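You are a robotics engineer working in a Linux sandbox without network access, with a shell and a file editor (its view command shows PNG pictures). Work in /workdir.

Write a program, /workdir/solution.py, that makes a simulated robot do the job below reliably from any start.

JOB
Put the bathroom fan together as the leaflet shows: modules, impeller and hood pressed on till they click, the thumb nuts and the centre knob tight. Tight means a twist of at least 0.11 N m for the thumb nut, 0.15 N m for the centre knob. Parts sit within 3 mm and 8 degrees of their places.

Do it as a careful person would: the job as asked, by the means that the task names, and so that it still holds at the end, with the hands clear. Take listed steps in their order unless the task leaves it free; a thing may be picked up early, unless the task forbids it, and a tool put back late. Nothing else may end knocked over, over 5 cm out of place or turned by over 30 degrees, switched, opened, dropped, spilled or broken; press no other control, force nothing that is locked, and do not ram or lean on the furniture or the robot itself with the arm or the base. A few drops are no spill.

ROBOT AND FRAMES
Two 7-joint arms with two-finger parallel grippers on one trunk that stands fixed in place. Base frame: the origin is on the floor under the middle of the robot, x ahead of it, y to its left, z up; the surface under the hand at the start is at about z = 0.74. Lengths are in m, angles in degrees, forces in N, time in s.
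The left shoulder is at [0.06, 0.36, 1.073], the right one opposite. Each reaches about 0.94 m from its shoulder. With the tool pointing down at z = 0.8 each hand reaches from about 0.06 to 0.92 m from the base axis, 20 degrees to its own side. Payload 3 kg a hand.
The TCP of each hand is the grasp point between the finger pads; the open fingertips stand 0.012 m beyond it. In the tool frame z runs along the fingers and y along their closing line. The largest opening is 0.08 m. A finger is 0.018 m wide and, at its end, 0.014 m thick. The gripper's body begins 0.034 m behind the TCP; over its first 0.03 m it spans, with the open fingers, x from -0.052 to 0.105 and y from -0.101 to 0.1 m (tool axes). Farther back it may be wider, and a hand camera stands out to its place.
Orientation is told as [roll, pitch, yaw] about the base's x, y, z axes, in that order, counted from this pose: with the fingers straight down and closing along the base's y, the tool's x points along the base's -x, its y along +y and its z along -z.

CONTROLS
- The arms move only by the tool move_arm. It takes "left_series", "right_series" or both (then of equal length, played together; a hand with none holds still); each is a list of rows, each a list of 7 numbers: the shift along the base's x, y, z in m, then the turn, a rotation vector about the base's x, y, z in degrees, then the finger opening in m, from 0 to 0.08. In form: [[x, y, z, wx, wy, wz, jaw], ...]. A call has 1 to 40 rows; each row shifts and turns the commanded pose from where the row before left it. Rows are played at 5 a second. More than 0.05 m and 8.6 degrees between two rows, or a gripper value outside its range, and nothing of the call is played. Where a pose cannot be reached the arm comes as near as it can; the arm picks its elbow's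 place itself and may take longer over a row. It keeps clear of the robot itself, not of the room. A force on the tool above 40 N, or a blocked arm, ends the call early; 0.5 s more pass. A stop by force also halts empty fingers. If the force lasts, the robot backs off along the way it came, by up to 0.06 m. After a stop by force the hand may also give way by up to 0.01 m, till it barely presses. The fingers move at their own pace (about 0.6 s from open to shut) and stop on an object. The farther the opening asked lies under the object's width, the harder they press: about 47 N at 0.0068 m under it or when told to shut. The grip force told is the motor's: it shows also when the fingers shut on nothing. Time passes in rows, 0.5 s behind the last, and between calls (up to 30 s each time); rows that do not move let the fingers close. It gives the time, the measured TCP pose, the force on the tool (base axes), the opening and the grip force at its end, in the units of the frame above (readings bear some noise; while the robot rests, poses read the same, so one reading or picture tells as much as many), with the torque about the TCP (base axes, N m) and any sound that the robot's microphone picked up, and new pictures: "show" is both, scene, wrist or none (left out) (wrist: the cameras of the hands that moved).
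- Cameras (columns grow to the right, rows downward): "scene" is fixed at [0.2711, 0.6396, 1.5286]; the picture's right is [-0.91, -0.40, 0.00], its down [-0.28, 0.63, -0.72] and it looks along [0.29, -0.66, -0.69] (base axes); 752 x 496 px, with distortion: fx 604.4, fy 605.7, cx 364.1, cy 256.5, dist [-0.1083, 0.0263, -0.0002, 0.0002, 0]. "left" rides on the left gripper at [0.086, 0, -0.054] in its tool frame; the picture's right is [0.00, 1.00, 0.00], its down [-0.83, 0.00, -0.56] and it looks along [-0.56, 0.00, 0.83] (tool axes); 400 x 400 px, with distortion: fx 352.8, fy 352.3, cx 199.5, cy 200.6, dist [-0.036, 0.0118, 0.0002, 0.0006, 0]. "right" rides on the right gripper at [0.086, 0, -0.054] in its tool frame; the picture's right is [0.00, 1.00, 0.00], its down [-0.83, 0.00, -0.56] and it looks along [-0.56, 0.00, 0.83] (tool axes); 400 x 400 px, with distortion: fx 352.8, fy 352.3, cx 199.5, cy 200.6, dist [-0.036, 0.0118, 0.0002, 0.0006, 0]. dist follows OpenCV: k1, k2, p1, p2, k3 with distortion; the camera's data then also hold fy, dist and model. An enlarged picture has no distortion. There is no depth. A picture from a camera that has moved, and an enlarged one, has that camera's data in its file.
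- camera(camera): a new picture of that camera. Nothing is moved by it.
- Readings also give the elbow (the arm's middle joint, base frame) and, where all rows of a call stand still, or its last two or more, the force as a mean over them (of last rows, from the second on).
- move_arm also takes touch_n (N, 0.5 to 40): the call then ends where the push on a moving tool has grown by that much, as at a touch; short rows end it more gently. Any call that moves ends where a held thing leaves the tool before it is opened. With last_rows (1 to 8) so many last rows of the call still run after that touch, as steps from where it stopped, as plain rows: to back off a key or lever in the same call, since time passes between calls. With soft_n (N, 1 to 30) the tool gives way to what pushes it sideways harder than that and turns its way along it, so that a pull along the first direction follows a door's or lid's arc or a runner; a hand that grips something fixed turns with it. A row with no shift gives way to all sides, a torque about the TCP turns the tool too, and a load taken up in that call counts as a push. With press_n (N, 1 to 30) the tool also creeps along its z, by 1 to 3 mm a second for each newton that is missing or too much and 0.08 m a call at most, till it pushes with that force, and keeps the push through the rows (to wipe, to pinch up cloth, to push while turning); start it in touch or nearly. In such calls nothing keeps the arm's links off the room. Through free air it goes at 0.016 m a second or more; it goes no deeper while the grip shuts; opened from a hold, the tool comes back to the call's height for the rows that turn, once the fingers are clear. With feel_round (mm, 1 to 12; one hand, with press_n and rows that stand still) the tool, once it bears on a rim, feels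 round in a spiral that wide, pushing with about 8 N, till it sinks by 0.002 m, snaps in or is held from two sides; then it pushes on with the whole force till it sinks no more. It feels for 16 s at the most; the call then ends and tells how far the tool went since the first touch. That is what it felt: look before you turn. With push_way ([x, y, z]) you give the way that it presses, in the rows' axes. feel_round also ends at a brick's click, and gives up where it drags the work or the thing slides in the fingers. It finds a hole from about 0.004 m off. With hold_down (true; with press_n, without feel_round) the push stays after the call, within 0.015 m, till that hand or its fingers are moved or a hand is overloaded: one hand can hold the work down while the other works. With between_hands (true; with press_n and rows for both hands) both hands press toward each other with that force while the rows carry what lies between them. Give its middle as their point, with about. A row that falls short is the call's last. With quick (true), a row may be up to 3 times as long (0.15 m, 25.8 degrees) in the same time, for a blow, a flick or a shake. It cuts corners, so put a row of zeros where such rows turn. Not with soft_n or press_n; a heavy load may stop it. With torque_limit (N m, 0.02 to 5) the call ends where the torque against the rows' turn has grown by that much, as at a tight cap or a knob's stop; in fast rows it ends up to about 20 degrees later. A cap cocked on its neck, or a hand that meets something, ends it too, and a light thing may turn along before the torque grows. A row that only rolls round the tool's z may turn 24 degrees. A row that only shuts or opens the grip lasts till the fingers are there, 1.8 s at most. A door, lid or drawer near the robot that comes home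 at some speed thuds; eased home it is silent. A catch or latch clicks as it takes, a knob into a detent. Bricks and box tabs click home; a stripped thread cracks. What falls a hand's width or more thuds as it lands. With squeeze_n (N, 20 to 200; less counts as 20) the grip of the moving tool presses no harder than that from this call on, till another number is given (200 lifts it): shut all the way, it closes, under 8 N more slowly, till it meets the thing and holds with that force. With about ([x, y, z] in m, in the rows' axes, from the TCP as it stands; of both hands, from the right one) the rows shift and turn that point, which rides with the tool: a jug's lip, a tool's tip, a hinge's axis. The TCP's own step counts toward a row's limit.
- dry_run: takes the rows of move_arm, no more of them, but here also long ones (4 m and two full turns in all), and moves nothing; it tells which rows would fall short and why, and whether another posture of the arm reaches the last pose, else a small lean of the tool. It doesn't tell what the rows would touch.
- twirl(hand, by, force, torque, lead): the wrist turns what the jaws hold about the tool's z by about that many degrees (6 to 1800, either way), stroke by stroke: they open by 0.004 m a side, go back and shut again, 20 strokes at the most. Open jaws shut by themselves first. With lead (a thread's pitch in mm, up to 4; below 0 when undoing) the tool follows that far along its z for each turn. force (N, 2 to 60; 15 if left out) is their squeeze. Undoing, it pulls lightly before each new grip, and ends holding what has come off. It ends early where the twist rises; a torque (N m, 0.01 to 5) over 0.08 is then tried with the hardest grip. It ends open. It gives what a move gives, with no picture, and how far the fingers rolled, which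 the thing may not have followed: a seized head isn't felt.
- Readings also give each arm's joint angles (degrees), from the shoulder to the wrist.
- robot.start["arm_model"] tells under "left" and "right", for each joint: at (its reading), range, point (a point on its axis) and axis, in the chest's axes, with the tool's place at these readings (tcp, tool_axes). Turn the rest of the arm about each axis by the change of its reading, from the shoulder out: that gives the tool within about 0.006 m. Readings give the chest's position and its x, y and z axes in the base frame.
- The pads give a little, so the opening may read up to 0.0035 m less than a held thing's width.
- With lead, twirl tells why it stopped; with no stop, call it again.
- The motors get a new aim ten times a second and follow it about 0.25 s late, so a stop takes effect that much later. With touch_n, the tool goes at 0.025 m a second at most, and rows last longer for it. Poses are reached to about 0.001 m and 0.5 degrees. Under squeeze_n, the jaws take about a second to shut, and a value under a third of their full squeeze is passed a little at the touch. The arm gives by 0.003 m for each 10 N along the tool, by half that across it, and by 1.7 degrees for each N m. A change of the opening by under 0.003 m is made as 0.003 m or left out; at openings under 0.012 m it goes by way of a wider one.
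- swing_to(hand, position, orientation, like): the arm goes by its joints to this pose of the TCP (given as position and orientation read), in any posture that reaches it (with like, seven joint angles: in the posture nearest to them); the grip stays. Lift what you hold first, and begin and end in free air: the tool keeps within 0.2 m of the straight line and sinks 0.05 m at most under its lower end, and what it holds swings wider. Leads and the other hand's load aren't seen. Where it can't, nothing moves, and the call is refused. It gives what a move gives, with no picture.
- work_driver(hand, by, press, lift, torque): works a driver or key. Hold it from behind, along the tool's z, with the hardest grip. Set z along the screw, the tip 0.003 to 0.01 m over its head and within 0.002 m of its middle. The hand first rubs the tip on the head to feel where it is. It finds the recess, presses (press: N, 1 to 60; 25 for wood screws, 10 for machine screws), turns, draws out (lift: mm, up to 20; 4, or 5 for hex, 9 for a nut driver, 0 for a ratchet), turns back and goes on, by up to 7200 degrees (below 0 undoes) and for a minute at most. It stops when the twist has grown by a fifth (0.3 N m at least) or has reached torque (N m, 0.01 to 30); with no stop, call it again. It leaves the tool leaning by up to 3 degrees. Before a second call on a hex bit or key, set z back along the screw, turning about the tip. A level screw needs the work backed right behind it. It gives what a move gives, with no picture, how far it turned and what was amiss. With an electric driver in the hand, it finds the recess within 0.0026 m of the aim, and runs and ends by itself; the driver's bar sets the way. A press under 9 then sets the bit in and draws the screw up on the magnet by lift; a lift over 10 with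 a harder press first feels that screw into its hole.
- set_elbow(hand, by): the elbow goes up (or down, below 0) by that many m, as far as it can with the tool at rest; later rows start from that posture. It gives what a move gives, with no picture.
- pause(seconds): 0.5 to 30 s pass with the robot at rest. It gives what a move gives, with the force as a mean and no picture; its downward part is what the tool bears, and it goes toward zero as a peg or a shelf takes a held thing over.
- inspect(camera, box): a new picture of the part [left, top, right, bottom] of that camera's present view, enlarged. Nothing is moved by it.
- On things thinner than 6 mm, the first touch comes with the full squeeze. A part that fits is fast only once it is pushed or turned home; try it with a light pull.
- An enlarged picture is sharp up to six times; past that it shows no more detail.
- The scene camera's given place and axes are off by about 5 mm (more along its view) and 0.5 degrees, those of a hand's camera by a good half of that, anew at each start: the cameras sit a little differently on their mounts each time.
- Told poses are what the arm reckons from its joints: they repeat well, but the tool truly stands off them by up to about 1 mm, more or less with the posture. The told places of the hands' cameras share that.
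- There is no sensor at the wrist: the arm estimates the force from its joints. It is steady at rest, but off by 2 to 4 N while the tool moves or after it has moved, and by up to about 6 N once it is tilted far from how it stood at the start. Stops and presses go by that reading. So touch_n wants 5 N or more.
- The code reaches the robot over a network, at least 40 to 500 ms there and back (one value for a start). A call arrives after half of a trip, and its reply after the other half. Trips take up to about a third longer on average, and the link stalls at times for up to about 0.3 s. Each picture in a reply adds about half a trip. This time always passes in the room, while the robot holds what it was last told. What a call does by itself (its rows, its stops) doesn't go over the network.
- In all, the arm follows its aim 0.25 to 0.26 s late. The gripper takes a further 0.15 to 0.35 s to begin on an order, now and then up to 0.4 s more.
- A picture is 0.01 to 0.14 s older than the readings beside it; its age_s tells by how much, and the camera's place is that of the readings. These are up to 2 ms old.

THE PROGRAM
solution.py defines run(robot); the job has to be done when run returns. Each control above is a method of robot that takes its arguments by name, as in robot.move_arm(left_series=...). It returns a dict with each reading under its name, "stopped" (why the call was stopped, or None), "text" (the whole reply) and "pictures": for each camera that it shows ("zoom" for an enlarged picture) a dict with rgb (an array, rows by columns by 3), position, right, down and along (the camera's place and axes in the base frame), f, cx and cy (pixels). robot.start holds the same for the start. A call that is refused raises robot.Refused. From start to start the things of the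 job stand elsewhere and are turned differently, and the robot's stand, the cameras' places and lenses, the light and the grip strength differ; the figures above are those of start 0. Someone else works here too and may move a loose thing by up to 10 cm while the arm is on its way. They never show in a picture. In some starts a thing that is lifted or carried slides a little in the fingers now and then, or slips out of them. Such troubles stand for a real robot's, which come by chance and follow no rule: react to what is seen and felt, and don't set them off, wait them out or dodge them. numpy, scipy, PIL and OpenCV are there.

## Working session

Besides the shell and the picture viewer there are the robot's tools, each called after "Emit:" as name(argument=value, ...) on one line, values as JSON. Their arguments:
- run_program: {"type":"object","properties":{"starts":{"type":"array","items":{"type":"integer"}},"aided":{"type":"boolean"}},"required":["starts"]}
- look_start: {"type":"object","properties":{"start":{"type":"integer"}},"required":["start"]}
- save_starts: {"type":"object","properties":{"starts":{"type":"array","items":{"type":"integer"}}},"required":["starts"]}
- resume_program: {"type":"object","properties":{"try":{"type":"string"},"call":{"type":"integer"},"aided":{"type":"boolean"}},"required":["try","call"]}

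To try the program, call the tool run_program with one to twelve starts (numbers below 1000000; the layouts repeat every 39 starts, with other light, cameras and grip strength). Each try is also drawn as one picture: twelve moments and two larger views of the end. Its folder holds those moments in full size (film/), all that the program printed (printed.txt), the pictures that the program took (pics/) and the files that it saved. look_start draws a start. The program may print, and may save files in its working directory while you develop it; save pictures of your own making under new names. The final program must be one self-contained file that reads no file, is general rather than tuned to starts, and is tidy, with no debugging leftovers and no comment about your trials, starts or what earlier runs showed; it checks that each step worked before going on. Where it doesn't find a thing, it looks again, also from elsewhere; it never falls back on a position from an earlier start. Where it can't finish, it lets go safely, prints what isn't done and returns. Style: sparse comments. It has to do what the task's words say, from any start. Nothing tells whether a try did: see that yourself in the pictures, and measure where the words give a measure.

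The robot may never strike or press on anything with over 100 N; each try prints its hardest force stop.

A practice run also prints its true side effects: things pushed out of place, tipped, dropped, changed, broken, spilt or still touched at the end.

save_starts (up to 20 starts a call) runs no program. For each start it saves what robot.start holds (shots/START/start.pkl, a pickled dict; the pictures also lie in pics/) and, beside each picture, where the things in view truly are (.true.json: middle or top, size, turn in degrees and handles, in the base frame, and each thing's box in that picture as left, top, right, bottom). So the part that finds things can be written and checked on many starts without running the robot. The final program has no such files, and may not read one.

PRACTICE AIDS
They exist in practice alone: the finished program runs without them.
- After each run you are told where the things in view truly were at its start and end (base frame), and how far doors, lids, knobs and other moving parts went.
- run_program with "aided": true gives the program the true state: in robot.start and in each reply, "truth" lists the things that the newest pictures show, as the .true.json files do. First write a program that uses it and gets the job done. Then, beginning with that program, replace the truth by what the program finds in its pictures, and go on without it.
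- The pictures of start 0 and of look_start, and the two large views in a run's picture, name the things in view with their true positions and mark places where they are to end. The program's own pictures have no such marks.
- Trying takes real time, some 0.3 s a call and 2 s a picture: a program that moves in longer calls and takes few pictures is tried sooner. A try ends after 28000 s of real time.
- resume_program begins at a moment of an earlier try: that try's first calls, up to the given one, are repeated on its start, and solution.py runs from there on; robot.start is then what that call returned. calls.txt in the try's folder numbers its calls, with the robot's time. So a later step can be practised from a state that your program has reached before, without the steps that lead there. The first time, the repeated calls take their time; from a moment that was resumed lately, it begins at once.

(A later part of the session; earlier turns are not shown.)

```bash
cd /workdir; ls; wc -l dev/src/*; cat dev/build.sh; cat dev/src/10_geom.py dev/src/20_models.py
```

```text
__pycache__
data_e1
data_e2
dev
mont.py
pics
runs
shots
solution.py
start0
tmp
truth.pkl
  130 dev/src/10_geom.py
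  197 dev/src/20_models.py
  193 dev/src/30_vision.py
  118 dev/src/40_arm.py
  120 dev/src/50_plan.py
  280 dev/src/60_bench.py
  297 dev/src/70_job.py
 1335 total
#!/bin/bash
# usage: build.sh [extra dev files...]
cd /workdir; cat dev/src/*.py > solution.py; for f in "$@"; do cat dev/$f >> solution.py; done; python3 -m py_compile solution.py
"""Puts the bathroom fan together.

Lengths are in mm and angles in degrees, in the base frame with z counted from the table top.
Poses are 4 x 4 matrices.
"""
import itertools
from collections import namedtuple
from dataclasses import dataclass

import cv2
import numpy as np
from numpy.linalg import inv, norm
from scipy.spatial import ConvexHull
from scipy.spatial.transform import Rotation

TABLE = np.array([0.0, 0.0, 740.0])
X, Y, Z = np.eye(3)


class Trouble(Exception):
    """A step did not work."""


# ---------------------------------------------------------------- geometry

def shift(x=0.0, y=0.0, z=0.0):
    pose = np.eye(4)
    pose[:3, 3] = x, y, z
    return pose


def turn(x=0.0, y=0.0, z=0.0):
    pose = np.eye(4)
    pose[:3, :3] = cv2.Rodrigues(np.radians([x, y, z]).astype(float))[0]
    return pose


def flat(x, y, z=0.0, yaw=0.0):
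    return shift(x, y, z) @ turn(z=yaw)


DOWN = turn(y=180)


def tool(x, y, z, yaw=0.0, tilt=0.0):
    """A hand pose. A positive tilt lowers the camera's side."""
    return flat(x, y, z, yaw) @ turn(y=-tilt) @ DOWN


def place(pose, points):
    return np.asarray(points, float) @ pose[:3, :3].T + pose[:3, 3]


def place_all(poses, points):
    return points @ poses[:, :3, :3].transpose(0, 2, 1) + poses[:, None, :3, 3]


def spun(pose, angle, centre):
    """A pose turned about the vertical through a point."""
    return flat(*centre[:2], 0, angle) @ shift(*-np.asarray(centre[:2])) @ pose


def level(pose, z):
    return shift(z=z - pose[2, 3]) @ pose


def rotvec(pose):
    return Rotation.from_matrix(pose[:3, :3]).as_rotvec(degrees=True)


def wrap(angle, period=360.0):
    return (angle + period / 2) % period - period / 2


def heading(vector):
    return np.degrees(np.arctan2(vector[..., 1], vector[..., 0]))


def lean(pose):
    return np.degrees(np.arccos(np.clip(pose[..., 2, 2], -1, 1)))


def apart(a, b):
    return norm((a - b)[..., :2], axis=-1)


def excess(value, limit):
    return np.maximum(value - limit, 0)


def spoke(angles):
    a = np.radians(angles)
    return np.stack([np.cos(a), np.sin(a), 0 * a], -1)


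def block(xs, ys, zs):
    return np.array(list(itertools.product(xs, ys, zs)), float)


def lattice(xs, ys, zs, step):
    """Points all over the surface of a block."""
    points = block(*(np.linspace(a, b, int(np.ceil((b - a) / step)) + 1) for a, b in (xs, ys, zs)))
    return points[np.any((points == points.min(0)) | (points == points.max(0)), 1)]


def drum(radius, low, high, at=(0, 0), n=16):
    rim = spoke(np.arange(n) * 360 / n) * radius + (*at[:2], 0)
    return np.vstack([rim + low * Z, rim + high * Z])


class Shape:
    """A body made of convex solids, each given by its corners."""

    def __init__(self, *solids):
        self.solids = solids
        self.faces = [np.unique(ConvexHull(solid).equations.round(4), axis=0) for solid in solids]
        self.corners = np.vstack(solids)
        self.middle = (self.corners.min(0) + self.corners.max(0)) / 2
        self.radius = norm(self.corners - self.middle, axis=1).max()

    def hides(self, pose, points, eye):
        """Which points the body keeps from the eye. Its own skin hides nothing."""
        points, eye = place(inv(pose), points), place(inv(pose), eye)
        hidden = np.zeros(len(points), bool)
        for faces in self.faces:
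            a, b = (p @ faces[:, :3].T + faces[:, 3] + 0.9 for p in (points, eye))
            crossing = a / np.where(a == b, 1, a - b)
            enter = np.where(a > 0, np.where(b > 0, 1, crossing), 0).max(1)
            hidden |= enter < np.where((a <= 0) & (b > 0), crossing, 1).min(1)
        return hidden

# ---------------------------------------------------------------- what the parts look like
# An edge model has one row per sample: point, tangent, outward direction, the normals of the two
# faces that meet there (equal for a marking), and the colour by which inside exceeds outside.

BRIGHT = np.ones(3) / 3
DARK = -BRIGHT
GREEN = np.array([-0.5, 1.0, -0.5])
BLUE = np.array([-0.8, 0.0, 0.8])
WARM = -BLUE
ANY = np.zeros(3)


def samples(points, tangent, out, face, other, colour):
    return np.stack(np.broadcast_arrays(points, tangent, out, face, other, colour), 1).astype(float)


def circle(radius, z, colour, face=None, at=(0, 0), angles=None, inward=False):
    """A marking on a level face or, with face, the outline of a cylinder's end."""
    out = spoke(np.arange(0, 360, 7.5) if angles is None else np.asarray(angles, float))
    points, tangent = out * radius + (*at[:2], z), np.cross(Z, out)
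    if face is None:
        return samples(points, tangent, -out if inward else out, Z, Z, colour)
    return samples(points, tangent, out + face, face, out, colour)


def line(a, b, out, colour, faces=(Z, Z), n=8, margin=0.12):
    a, b = np.array(a, float), np.array(b, float)
    points = a + np.outer(np.linspace(margin, 1 - margin, n), b - a)
    return samples(points, (b - a) / norm(b - a), out, *faces, colour)


def oblong(width, depth, z, colour, face=None, at=(0, 0), n=8, margin=0.12):
    half, rows = np.array([width, depth, 0]) / 2, []
    for out in (X, Y, -X, -Y):
        middle, along = out * half + (*at[:2], z), np.cross(Z, out) * half
        kind = (out, colour, (Z, Z)) if face is None else (out + face, colour, (face, out))
        rows.append(line(middle - along, middle + along, *kind, n, margin))
    return np.vstack(rows)


def cylinder(radius, low, high, colour):
    sides = [line(spoke(a) * radius + low * Z, spoke(a) * radius + high * Z, spoke(a), colour,
                  (spoke(a - 8), spoke(a + 8)), int(3 + (high - low) / 4)) for a in range(0, 360, 15)]
    return np.vstack([circle(radius, high, colour, Z), circle(radius, low, colour, -Z)] + sides)


def cuboid(xs, ys, zs, colour, bevel=0.0):
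    ends, rows = np.array([xs, ys, zs], float), []
    for k, i, j in itertools.product(range(3), (0, 1), (0, 1)):
        u, v = (k + 1) % 3, (k + 2) % 3
        faces = np.eye(3)[u] * (2 * i - 1), np.eye(3)[v] * (2 * j - 1)
        corner = np.eye(3)[u] * ends[u, i] + np.eye(3)[v] * ends[v, j] - bevel * sum(faces)
        a, b = corner + np.outer(ends[k], np.eye(3)[k])
        rows.append(line(a, b, sum(faces), colour, faces, 10))
    return np.vstack(rows)


STUDS = spoke(np.array([90, 210, 330])) * 55
SOCKETS = {"timer module": (-53, 57), "humidity module": (53, 57), "capacitor": (0, -61)}
TINTS = {"timer module": GREEN, "humidity module": BLUE}


def plate_edges():
    rows = [oblong(163.9, 163.9, 19.9, DARK, n=14), oblong(181.6, 181.6, 0.2, BRIGHT, -Z, n=10),
            circle(13.6, 15.5, WARM, Z, SOCKETS["capacitor"]),
            circle(10.55, 15.5, X, at=SOCKETS["capacitor"], inward=True)]
    for name, tint in TINTS.items():
        rows.append(oblong(25.1, 11, 13.8, DARK, at=SOCKETS[name], n=6, margin=0.2))
        rows.append(oblong(35.7, 21.7, 13.8, tint, Z, SOCKETS[name], 7))
    for a in range(0, 360, 30):
        rows.append(circle(39.8, 4.1, DARK, angles=a + np.linspace(7, 23, 4)))
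        rows.append(circle(25.95, 4.1, DARK, angles=a + np.linspace(8, 22, 3), inward=True))
        for out in (spoke(a + 90), spoke(a - 90)):
            ends = np.outer((26, 40), spoke(a)) + 1.65 * out + 4.8 * Z
            rows.append(line(*ends, out + Z, BRIGHT, (Z, out), 3, 0.25))
    return np.vstack(rows)


def plate_shape():
    walls = [place(turn(z=a), block((82, 84.5), (-84.5, 84.5), (4, 20))) for a in range(0, 360, 90)]
    studs = [drum(radius, 4, top, stud, 8) for stud in STUDS for radius, top in ((7.5, 10), (2.7, 37))]
    sockets = [block((-18, 18), (-11, 11), (4, 14)) + (*SOCKETS[name], 0) for name in TINTS]
    return Shape(block((-91, 91), (-91, 91), (0, 4)), drum(13.6, 4, 15.5, SOCKETS["capacitor"]),
                 *walls, *studs, *sockets)


def motor_edges():
    rows = [circle(20.9, 35.3, ANY, Z), circle(6, 39.4, ANY, angles=range(0, 360, 15))]
    for stud in STUDS:
        a = heading(stud)
        rows.append(circle(3.27, 13.2, DARK, at=stud, angles=range(0, 360, 20)))
        rows.append(circle(9.43, 13.2, BRIGHT, Z, stud, a + np.linspace(-115, 115, 20)))
        rows.append(circle(9.43, 10.5, ANY, -Z, stud, a + np.linspace(-115, 115, 12)))
        for out in (spoke(a + 90), spoke(a - 90)):
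            rows.append(line(*(np.outer((30, 48), spoke(a)) + 7 * out + 13.2 * Z), out + Z, BRIGHT, (Z, out), 6))
    return np.vstack(rows)


def motor_shape():
    arms = [np.vstack([drum(9.4, 10.5, 13.2, stud, 8), drum(5, 10.5, 13.2, n=4)]) for stud in STUDS]
    return Shape(drum(21, 0, 35.3), drum(3, 35, 57.5, n=8), *arms)


def hood_edges():
    out = spoke(np.add.outer(np.arange(0, 360, 45), (12, 22.5, 33)).ravel())
    rows = [oblong(177.7, 177.7, 77.7, BRIGHT, Z, n=24),
            samples(out * 49.6 + 77.8 * Z, np.cross(Z, out), Z - out, Z, -out, BRIGHT)]
    for radius, side in itertools.product((22.2, 29.17, 36.14, 43.1), (out, -out)):
        rows.append(samples(out * radius + side * 1.35 + 78.1 * Z, np.cross(Z, out), Z + side, Z, side, BRIGHT))
    for a, side in itertools.product(range(0, 360, 45), (90, -90)):
        ends = np.outer((25.7, 46.6), spoke(a)) + 1.68 * spoke(a + side) + 78.1 * Z
        rows.append(line(*ends, spoke(a + side) + Z, BRIGHT, (Z, spoke(a + side)), 4, 0))
    return np.vstack(rows)


def module_edges(name):
    return np.vstack([cuboid((-18.05, 18.05), (-11, 11), (8.8, 36), TINTS[name], 0.45),
                      cuboid((-11.9, 11.9), (-4.9, 4.9), (0, 9.1), DARK - TINTS[name] / 2, 0.2)])


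def leaflet_edges():
    foot, top = np.array([-45.0, 0, 0]), np.array([148.0, 0, 265])
    face = (np.cross(top - foot, Y) / norm(top - foot),) * 2
    sides = [line(foot + 210 * out, top + 210 * out, out, BRIGHT, face, 30, 0.02) for out in (Y, -Y)]
    return np.vstack([line(foot - 210 * Y, foot + 210 * Y, foot - top, BRIGHT, face, 30, 0.02), *sides])


def leaflet_shape():
    slope = np.linspace((-45, 0), (148, 265), 7)
    return Shape(*(np.vstack([block([x], (-210, 210), (0, z)) for x, z in pair]) for pair in zip(slope, slope[1:])))


# Tones are logarithms of brightness, red over blue and green over both, relative to the table,
# followed by how much each may vary.
TABLE_TONE = (0, 0, 0, 0.35, 0.05, 0.05)
WHITE = (0.55, 0.07, 0, 0.2, 0.06, 0.05)
SLOTTED = (0.05, 0.07, 0, 0.5, 0.07, 0.05)
STEEL = (0.22, 0.09, 0, 0.25, 0.04, 0.05)
BLACK = (-1.1, 0.05, 0, 0.45, 0.15, 0.1)


@dataclass(eq=False)
class Kind:
    name: str
    shape: Shape
    edges: np.ndarray
    patches: tuple           # the height at which they are seen, then rings: inner and outer radius, tone
    period: int = 0          # the turn after which it is the same again; 0 if round
    count: int = 1
    grip: float = 0.0        # height of the TCP on it
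    widths: tuple = ()       # where it is held, along its x, y and z
    squeeze: float = 40.0
    rests: tuple = (np.eye(4),)


def module(name, tone):
    shape = Shape(block((-18, 18), (-11, 11), (8.8, 36)), block((-12, 12), (-5, 5), (0, 8.8)))
    rests = np.eye(4), shift(z=11) @ turn(x=90) @ shift(z=-22), shift(z=18) @ turn(y=90) @ shift(z=-22)
    return Kind(name, shape, module_edges(name), (18, (0, 11, tone), (32, 38, TABLE_TONE)), 180,
                grip=33, widths=(36, 22, 36), squeeze=200, rests=rests)


PLATE = Kind("back plate", plate_shape(), plate_edges(),
             (4, (0, 21, WHITE), (29, 37, (-0.2, 0.07, 0, 0.35, 0.07, 0.05)), (44, 70, WHITE),
              (115, 140, TABLE_TONE)), 360)
HOOD = Kind("hood", Shape(block((-89, 89), (-89, 89), (0, 78)), drum(15, 78, 97), drum(3, 97, 122, n=8)),
            hood_edges(), (78, (22, 47, (0.15, 0.07, 0, 0.25, 0.07, 0.05)), (55, 84, WHITE), (130, 160, TABLE_TONE)),
            90, grip=95, widths=(30, 30), squeeze=200)
LEAFLET = Kind("leaflet", leaflet_shape(), leaflet_edges(), (), 360)
DISC = Kind("front disc", Shape(drum(72, 0, 3, n=24), drum(20, 3, 16)),
            np.vstack([circle(71.6, 3, BRIGHT, Z), circle(71.6, 0, WARM, -Z), circle(3.58, 16, DARK)]),
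            (3, (24, 66, (0.53, 0.19, 0.03, 0.2, 0.06, 0.05)), (77, 84, TABLE_TONE)), grip=18, widths=(40, 40))
MAT = Kind("filter mat", Shape(drum(60, 0, 4.2, n=24), drum(24, 4, 15)),
           np.vstack([circle(60, 4.2, DARK, Z), circle(55.9, 4.2, BRIGHT), circle(24, 15, DARK, Z),
                      circle(24, 4.2, DARK, -Z)]),
           (8, (0, 21, BLACK), (30, 50, (0.3, -0.18, 0, 0.2, 0.07, 0.05))), grip=18, widths=(48, 48))
IMPELLER = Kind("impeller", Shape(drum(17, 0, 25.3), drum(48, 0, 14.5)),
                np.vstack([circle(3.37, 24.9, DARK), circle(17, 24.9, ANY, Z)]),
                (16, (0, 38, (-0.12, -0.68, 0.38, 0.35, 0.2, 0.12))), grip=28.5, widths=(34, 34), squeeze=200)
MOTOR = Kind("motor", motor_shape(), motor_edges(), (35, (0, 19, STEEL), (36, 46, TABLE_TONE)), 120,
             grip=28, widths=(42, 42))
TIMER = module("timer module", (-0.08, -0.08, 0.52, 0.35, 0.12, 0.15))
HUMIDITY = module("humidity module", (-0.03, -0.8, 0.02, 0.35, 0.22, 0.1))
CAPACITOR = Kind("capacitor", Shape(drum(10, 0, 34)),
                 np.vstack([cylinder(9.9, 1.3, 32.7, WARM), circle(7, 34.2, DARK)]),
                 (22, (0, 9, (-0.15, 1.0, 0, 0.4, 0.4, 0.08)), (28, 34, TABLE_TONE)), grip=34, widths=(20, 20, 34))
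NUT = Kind("thumb nut", Shape(drum(10, 0, 12)),
           np.vstack([cylinder(10.05, 0.6, 11.3, WARM), circle(2.65, 11.6, DARK, Z)]),
           (9, (0, 8, (-0.06, 0.8, 0.22, 0.4, 0.3, 0.08)), (16, 21, TABLE_TONE)), count=3, grip=14, widths=(20, 20, 12))
BUSH = Kind("rubber bush", Shape(drum(8, 0, 10)), cylinder(7.95, 0.9, 9.1, DARK),
            (6, (0, 6, BLACK), (14, 19, TABLE_TONE)), count=3, grip=13.5, widths=(16, 16, 10), squeeze=20)
KNOB = Kind("centre knob", Shape(drum(13, 0, 14.6)),
            np.vstack([circle(12.5, 14.6, BRIGHT), circle(12.7, 0.3, ANY, -Z, angles=range(0, 360, 15))]),
            (15, (0, 10, STEEL), (19, 24, TABLE_TONE)), grip=16, widths=(26, 26))
LANDMARKS = (PLATE, HOOD, LEAFLET)
KINDS = (*LANDMARKS, DISC, MAT, IMPELLER, TIMER, HUMIDITY, CAPACITOR, NUT, BUSH, MOTOR, KNOB)
```

```bash
cd /workdir; cat dev/src/30_vision.py dev/src/40_arm.py
```

```text
# ---------------------------------------------------------------- measuring in pictures

Fit = namedtuple("Fit", "pose support seen")


class View:
    """An undistorted picture, its camera, and the shapes and poses of what may stand in the way."""

    def __init__(self, picture, mount, blockers):
        u, _, v = np.linalg.svd(np.array([picture[k] for k in ("right", "down", "along")], float).T)
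        self.told = shift(*(np.array(picture["position"]) * 1000 - TABLE))
        self.told[:3, :3] = u @ v
        self.pose = self.told @ mount
        self.f, self.centre = picture["f"], np.array([picture["cx"], picture["cy"]])
        self.image = cv2.GaussianBlur(picture["rgb"].astype(np.float32), (0, 0), 0.8)
        self.size = np.array(self.image.shape[1::-1])
        self.blockers = blockers

    def project(self, points):
        local = (points - self.pose[:3, 3]) @ self.pose[:3, :3]
        return local[..., :2] / np.maximum(local[..., 2:], 1.0) * self.f + self.centre

    def scale(self, point):
        return self.f / norm(point - self.pose[:3, 3])

    def shows(self, pixels):
        return np.all((pixels > 3) & (pixels < self.size - 4), -1)

    def uncovered(self):
        mask = np.ones(self.image.shape[:2], np.float32)
        for shape, pose in self.blockers:
            for solid in shape.solids:
                pixels = np.clip(self.project(place(pose, solid)), -9000, 9000)
                cv2.fillConvexPoly(mask, cv2.convexHull(pixels.round().astype(np.int32)), 0)
        return cv2.erode(mask, np.ones((3, 3)))


def sample(image, pixels):
    pixels = pixels.astype(np.float32)
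    return cv2.remap(image, pixels[..., 0], pixels[..., 1], cv2.INTER_LINEAR, borderMode=cv2.BORDER_REPLICATE)


def candidates(view, kind, most):
    """Places where the picture has a kind's colours, the likeliest first."""
    free = view.uncovered()
    tones = np.log(view.image + 12) @ np.array([BRIGHT, (1, 0, -1), GREEN], np.float32).T
    half = len(free) // 2
    far = tones[half:][free[half:] > 0]
    if not len(far):
        return []
    low, high = np.percentile(far[:, 0], (10, 45))
    tones -= np.median(far[(far[:, 0] >= low) & (far[:, 0] <= high)], 0)
    z, *rings = kind.patches
    grid = np.stack(np.meshgrid(np.arange(260, 1160, 2), np.arange(-800, 800, 2), [z]), -1)[:, :, 0]
    pixels = view.project(grid)
    shown, score = sample(free, pixels) * view.shows(pixels), 1.0
    for inner, outer, tone in rings:
        like = np.exp(-0.5 * np.sum(((tones - tone[:3]) / tone[3:]) ** 2, 2)).astype(np.float32)
        steps = np.arange(-(outer // 2), outer // 2 + 1) * 2
        distance = np.hypot(*np.meshgrid(steps, steps))
        ring = ((distance >= inner) & (distance <= outer)).astype(np.float32)
        seen, alike = (cv2.filter2D(part, -1, ring / ring.sum()) for part in (shown, shown * sample(like, pixels)))
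        score = score * np.maximum(alike, 0) / np.maximum(seen, 0.4 if tone is TABLE_TONE else 0.85)
    score, found = score ** (1 / len(rings)), []
    while len(found) < most and score.max() > 0.3:
        found.append(grid.reshape(-1, 3)[score.argmax()] * (1, 1, 0))
        score[norm((grid - found[-1])[..., :2], axis=2) < kind.shape.radius + 4] = 0
    return found


def visible(view, kind, pose):
    """The model's samples that the camera sees, with their pixels and outward normals there."""
    eye, points = view.pose[:3, 3], place(pose, kind.edges[:, 0])
    tangent, out, face, other = np.moveaxis(kind.edges[:, 1:5] @ pose[:3, :3].T, 1, 0)
    sight = (points - eye) / norm(points - eye, axis=1, keepdims=True)
    a, b = np.sum(sight * face, 1), np.sum(sight * other, 1)
    pixels = view.project(points)
    keep = np.where(np.all(face == other, 1), a < -0.1, a * b < 0) & view.shows(pixels)
    for shape, at in [(kind.shape, pose), *view.blockers]:
        near = keep & (norm(np.cross(sight, place(at, shape.middle) - eye), axis=1) < shape.radius)
        if near.any():
            keep[near] = ~shape.hides(at, points[near], eye)
    along = view.project(points + 0.1 * tangent) - pixels
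    normals = along[:, ::-1] * (1, -1) / (norm(along, axis=1, keepdims=True) + 1e-9)
    normals *= np.sign(np.sum(normals * (view.project(points + 0.1 * out) - pixels), 1))[:, None]
    return kind.edges[keep], pixels[keep], normals[keep]


def contrast(step, colours):
    """Strength of a colour step (samples x trials x rgb) in the sense that each sample expects."""
    signed = np.einsum("nsk,nk->ns", step, colours)
    return np.where(colours.any(1)[:, None], signed, norm(step, axis=2) / 2)


def match(view, kind, pose, window):
    """Looks across each visible sample for its edge. Gives model points, pixels found, normals, count."""
    edges, pixels, normals = visible(view, kind, pose)
    if not len(edges):
        return np.zeros((0, 3)), np.zeros((0, 2)), np.zeros((0, 2)), 0
    steps = np.arange(-window - 1, window + 1.01, 0.5)
    track = pixels[:, None] + normals[:, None] * steps[:, None]
    aside = normals[:, None, ::-1] * (1.5, -1.5)
    profile = sum(sample(view.image, track + k * aside) for k in (-1, 0, 1)) / 3
    strength = contrast(profile[:, :-2] - profile[:, 2:], edges[:, 5])
    best = np.argmax(strength[:, 1:-1], 1) + 1
    a, b, c = (strength[np.arange(len(best)), best + k] for k in (-1, 0, 1))
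    offset = steps[best + 1] + 0.25 * np.clip((a - c) / np.minimum(a - 2 * b + c, -1e-6), -2, 2)
    good = (b > 2.0) & (b >= a) & (b >= c)
    return edges[good, 0], (pixels + normals * offset[:, None])[good], normals[good], len(edges)


def nudge(step):
    return shift(*step[:3]) @ turn(*step[3:])


def adjust(misses, start, spread, width):
    """Robust Gauss-Newton on misses(x), with x held near zero by its expected spread."""
    x, free = start.copy(), np.flatnonzero(spread)
    for _ in range(3):
        miss = misses(x)
        slope = np.stack([(misses(x + 0.01 * np.eye(len(x))[k]) - miss) / 0.01 for k in free], 1)
        weight = 0.3 / (1 + (miss / width) ** 2) / width ** 2
        prior = 1 / spread[free] ** 2
        x[free] -= np.linalg.solve(slope.T @ (slope * weight[:, None]) + np.diag(prior),
                                   slope.T @ (weight * miss) + prior * x[free])
    return x


def fit(view, kind, pose, spread, reach=2.0, frame=None):
    """Refines a pose that is within reach mm. spread: how far it may shift and turn in frame's axes."""
    middle = place(pose, kind.shape.middle)
    frame = shift(*middle) if frame is None else frame
    spread, x, rest, scale = np.array(spread, float), np.zeros(6), inv(frame) @ pose, view.scale(middle)

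    def moved(x):
        return frame @ nudge(x) @ rest

    def misses(x):
        return np.sum((view.project(place(moved(x), points)) - pixels) * normals, 1)

    for window in np.geomspace(max(3.0, reach * scale), max(2.5, 0.4 * scale), 5):
        points, pixels, normals, seen = match(view, kind, moved(x), window)
        x = adjust(misses, x, spread, max(0.6, window / 4))
    return Fit(moved(x), np.sum(np.abs(misses(x)) < max(1.0, 0.25 * scale)) / max(seen, 1), seen)


def snap(view, kind, poses, reach):
    """The best of some poses, each tried at level shifts of up to reach mm."""
    scale = view.scale(poses[0][:3, 3])
    blur = max(1.0, reach * scale / 12)
    image = cv2.GaussianBlur(view.image, (0, 0), blur * 0.7)
    grid = np.arange(-reach, reach + 0.01, blur / scale)
    offsets = np.stack(np.meshgrid(grid, grid, [0.0]), -1).reshape(-1, 3)
    best = (-np.inf, poses[0])
    for pose in poses:
        shown, _, normals = visible(view, kind, pose)
        if len(shown) < 8:
            continue
        shown, normals = shown[::1 + len(shown) // 120], normals[::1 + len(shown) // 120, None]
        pixels = view.project(place(pose, shown[:, 0])[:, None] + offsets)
        step = sample(image, pixels - normals * blur) - sample(image, pixels + normals * blur)
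        score = (np.tanh(contrast(step, shown[:, 5]) / 20) * view.shows(pixels)).sum(0) / (len(shown) + 8)
        if score.max() > best[0]:
            best = (score.max(), shift(*offsets[score.argmax()]) @ pose)
    return best[1]


def settle(view, kind, poses, reach):
    """Finds a thing that rests at its known height, within reach mm of one of some poses."""
    pose = snap(view, kind, poses, reach)
    if reach > 25:
        pose = snap(view, kind, [spun(pose, a, pose[:3, 3]) for a in range(-6, 7, 2)], reach / 6)
    return fit(view, kind, pose, (5, 5, 0.05, 0, 0, 3 if kind.period or lean(pose) > 45 else 0), 2 + reach / 40)


def calibrate(views, kind, pose, mount):
    """The camera's true seat on its mount, from several views of one thing that stands on the table."""
    spread = np.array([3, 3, 3, 0.3, 0.3, 0.3] + [9, 9, 0, 0, 0, 9] + [0.25, 0.25, 0.25] * len(views), float)
    x = np.concatenate([mount[:3, 3], rotvec(mount), np.zeros(len(spread) - 6)])
    own = [fit(view, kind, snap(view, kind, [pose], 12), (5, 5, 5, 0.5, 0.5, 2), 3.0).pose for view in views]
    found = [match(view, kind, at, 2.5) for view, at in zip(views, own)]

    def misses(x):
        rows = []
        for view, (points, pixels, normals, _), error in zip(views, found, x[12:].reshape(-1, 3)):
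            view.pose = shift(*error) @ view.told @ nudge(x[:6])
            rows.append(np.sum((view.project(place(pose @ nudge(x[6:12]), points)) - pixels) * normals, 1))
        return np.concatenate(rows)

    for width in (8.0, 2.0, 0.6):
        x = adjust(misses, x, spread, width)
    return nudge(x[:6]), pose @ nudge(x[6:12]), np.median(np.abs(misses(x)))

# ---------------------------------------------------------------- one arm

CAMERA = np.array([[0, -0.828, -0.5607, 86], [1, 0, 0, 0], [0, -0.5607, 0.828, -54], [0, 0, 0, 1]])
STRETCH = 712.0     # the farthest that the wrist gets from the shoulder
SWING = 150.0       # how far the hand turns either way from the middle of its range
FINGER = lattice((-9.5, 9.5), (-1, 16), (-10, 12), 4.5), lattice((-12, 12), (3, 27), (-35, -10), 8)
BODY = np.vstack([lattice((-22, 22), (-104, 104), (-50, -35), 10), lattice((-32, 32), (-104, 104), (-105, -50), 12),
                  lattice((-54, -30), (-45, 45), (-82, -46), 10), lattice((-45, 45), (-45, 45), (-200, -105), 18),
                  place(CAMERA, lattice((-24, 24), (-13, 13), (-26, 0), 9))])


def fingers(gap):
    return [(solid + Y * gap / 2) * (1, side, 1) for solid in FINGER for side in (1, -1)]


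class Arm:
    def __init__(self, robot, side):
        self.robot, self.side = robot, side
        self.sign = 1 if side == "left" else -1
        self.shoulder = np.array([60.0, 360 * self.sign, 333])
        self.lens = robot.start["pictures"].get(side) or robot.camera(camera=side)["pictures"][side]
        self.mount = np.eye(4)
        self.heard = ""
        self.load, self.hold, self.bias, self.width = None, None, None, 0.0
        self.take(robot.start)
        self.aim, self.jaw = self.pose, 80.0

    def take(self, reply):
        self.pose = shift(*(np.array(reply[self.side + "_position"]) * 1000 - TABLE))
        self.pose[:3, :3] = Rotation.from_euler("xyz", reply[self.side + "_orientation"], degrees=True).as_matrix()
        self.pose = self.pose @ DOWN
        self.gap = reply[self.side + "_finger_gap"] * 1000
        self.force = np.array(reply[self.side + "_wrist_force"])
        self.twist = reply[self.side + "_wrist_torque"][2]
        self.stop = reply["stopped"] or ("out of reach" if "out of reach" in reply["text"] else None)
        self.heard += " ".join(row for row in reply["text"].split("\n") if "heard" in row)
        if self.load:
            self.load.pose = self.pose @ self.hold

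    @property
    def at(self):
        return self.pose[:3, 3]

    def middle_yaw(self, poses):
        return heading(poses[..., :3, 3] - self.shoulder) - 45 * self.sign

    def yaw(self, poses):
        """The turn about the vertical, counted so that the wrist never passes through its stop."""
        upright, middle = poses @ DOWN, self.middle_yaw(poses)
        angle = np.arctan2(upright[..., 1, 0] - upright[..., 0, 1], upright[..., 0, 0] + upright[..., 1, 1])
        return middle + wrap(np.degrees(angle) - middle)

    def wrist(self, poses):
        axis = poses[..., :3, 2]
        flange = poses[..., :3, 3] - 207 * axis
        out = flange - self.shoulder
        out -= np.sum(out * axis, -1, keepdims=True) * axis
        return flange - 88 * out / norm(out, axis=-1, keepdims=True)

    def stretch(self, poses):
        return norm(self.wrist(poses) - self.shoulder, axis=-1)

    def drawn_in(self, pose):
        """The pose, or one nearer to the shoulder if it is out of reach."""
        return shift(*spoke(heading(self.shoulder - pose[:3, 3])) * 1.15 * excess(self.stretch(pose), STRETCH)) @ pose

    def between(self, a, b, pace=45.0):
        """Poses from a to b, a row apart."""
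        a, b = (np.r_[p[:3, 3], self.yaw(p), rotvec(turn(z=-self.yaw(p)) @ p @ DOWN)] for p in (a, b))
        n = int(np.ceil(max(1, norm((b - a)[:3]) / pace, norm((b - a)[3:]) / 8)))
        return [flat(*v[:4]) @ turn(*v[4:]) @ DOWN for v in np.linspace(a, b, n + 1)[1:]]

    def play(self, poses, **options):
        """Moves through poses. Tells whether the last one was reached without a stop."""
        rows = [np.r_[(b - a)[:3, 3] / 1000, rotvec(b @ inv(a)), self.jaw / 1000].round(7).tolist()
                for a, b in zip([self.aim, *poses], poses)]
        for first in range(0, len(rows), 40):
            self.take(self.robot.move_arm(**{self.side + "_series": rows[first:first + 40]}, **options))
            if self.stop:
                self.aim = self.pose
                return False
        self.aim = poses[-1]
        return True

    def go(self, *goals, pace=45.0, **options):
        """Moves through free air."""
        legs = [self.between(a, b, pace) for a, b in zip([self.aim, *goals], goals)]
        if not self.play(sum(legs, []), **options):
            raise Trouble(f"the {self.side} hand was stopped: {self.stop}")
        # The readings scatter about the commanded pose, so half the difference is taken for drift.
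        self.aim = self.aim @ nudge(np.r_[(inv(self.aim) @ self.pose)[:3, 3], rotvec(inv(self.aim) @ self.pose)] / 2)

    def feel(self, goal, force=7.0):
        """Moves until it touches something. Tells whether it did."""
        return not self.play(self.between(self.aim, goal), touch_n=force)

    def roll(self, angle, pace, **options):
        """Turns the upright hand about its own axis."""
        steps = np.linspace(0, angle, int(abs(angle) / pace + 0.999) + 1)[1:]
        return not len(steps) or self.play([self.aim @ turn(z=-step) for step in steps], **options)

    def grip(self, opening, **options):
        self.jaw = opening
        self.play([self.aim], **options)

    def picture(self, point=None, radius=None):
        """The whole picture, or an enlargement about a point."""
        size = np.array(self.lens["rgb"].shape[1::-1])
        box = np.r_[0, 0, size]
        if point is not None:
            local = place(inv(self.pose @ CAMERA @ self.mount), point)
            local[2] = max(local[2], 1.0)
            half = np.clip(self.lens["f"] * radius / local[2], 34, size.min() / 2)
            middle = local[:2] / local[2] * self.lens["f"] + (self.lens["cx"], self.lens["cy"])
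            middle = np.clip(middle, half, size - half)
            box = np.r_[middle - half, middle + half]
        return self.robot.inspect(camera=self.side, box=box.round().astype(int).tolist())["pictures"]["zoom"]
```

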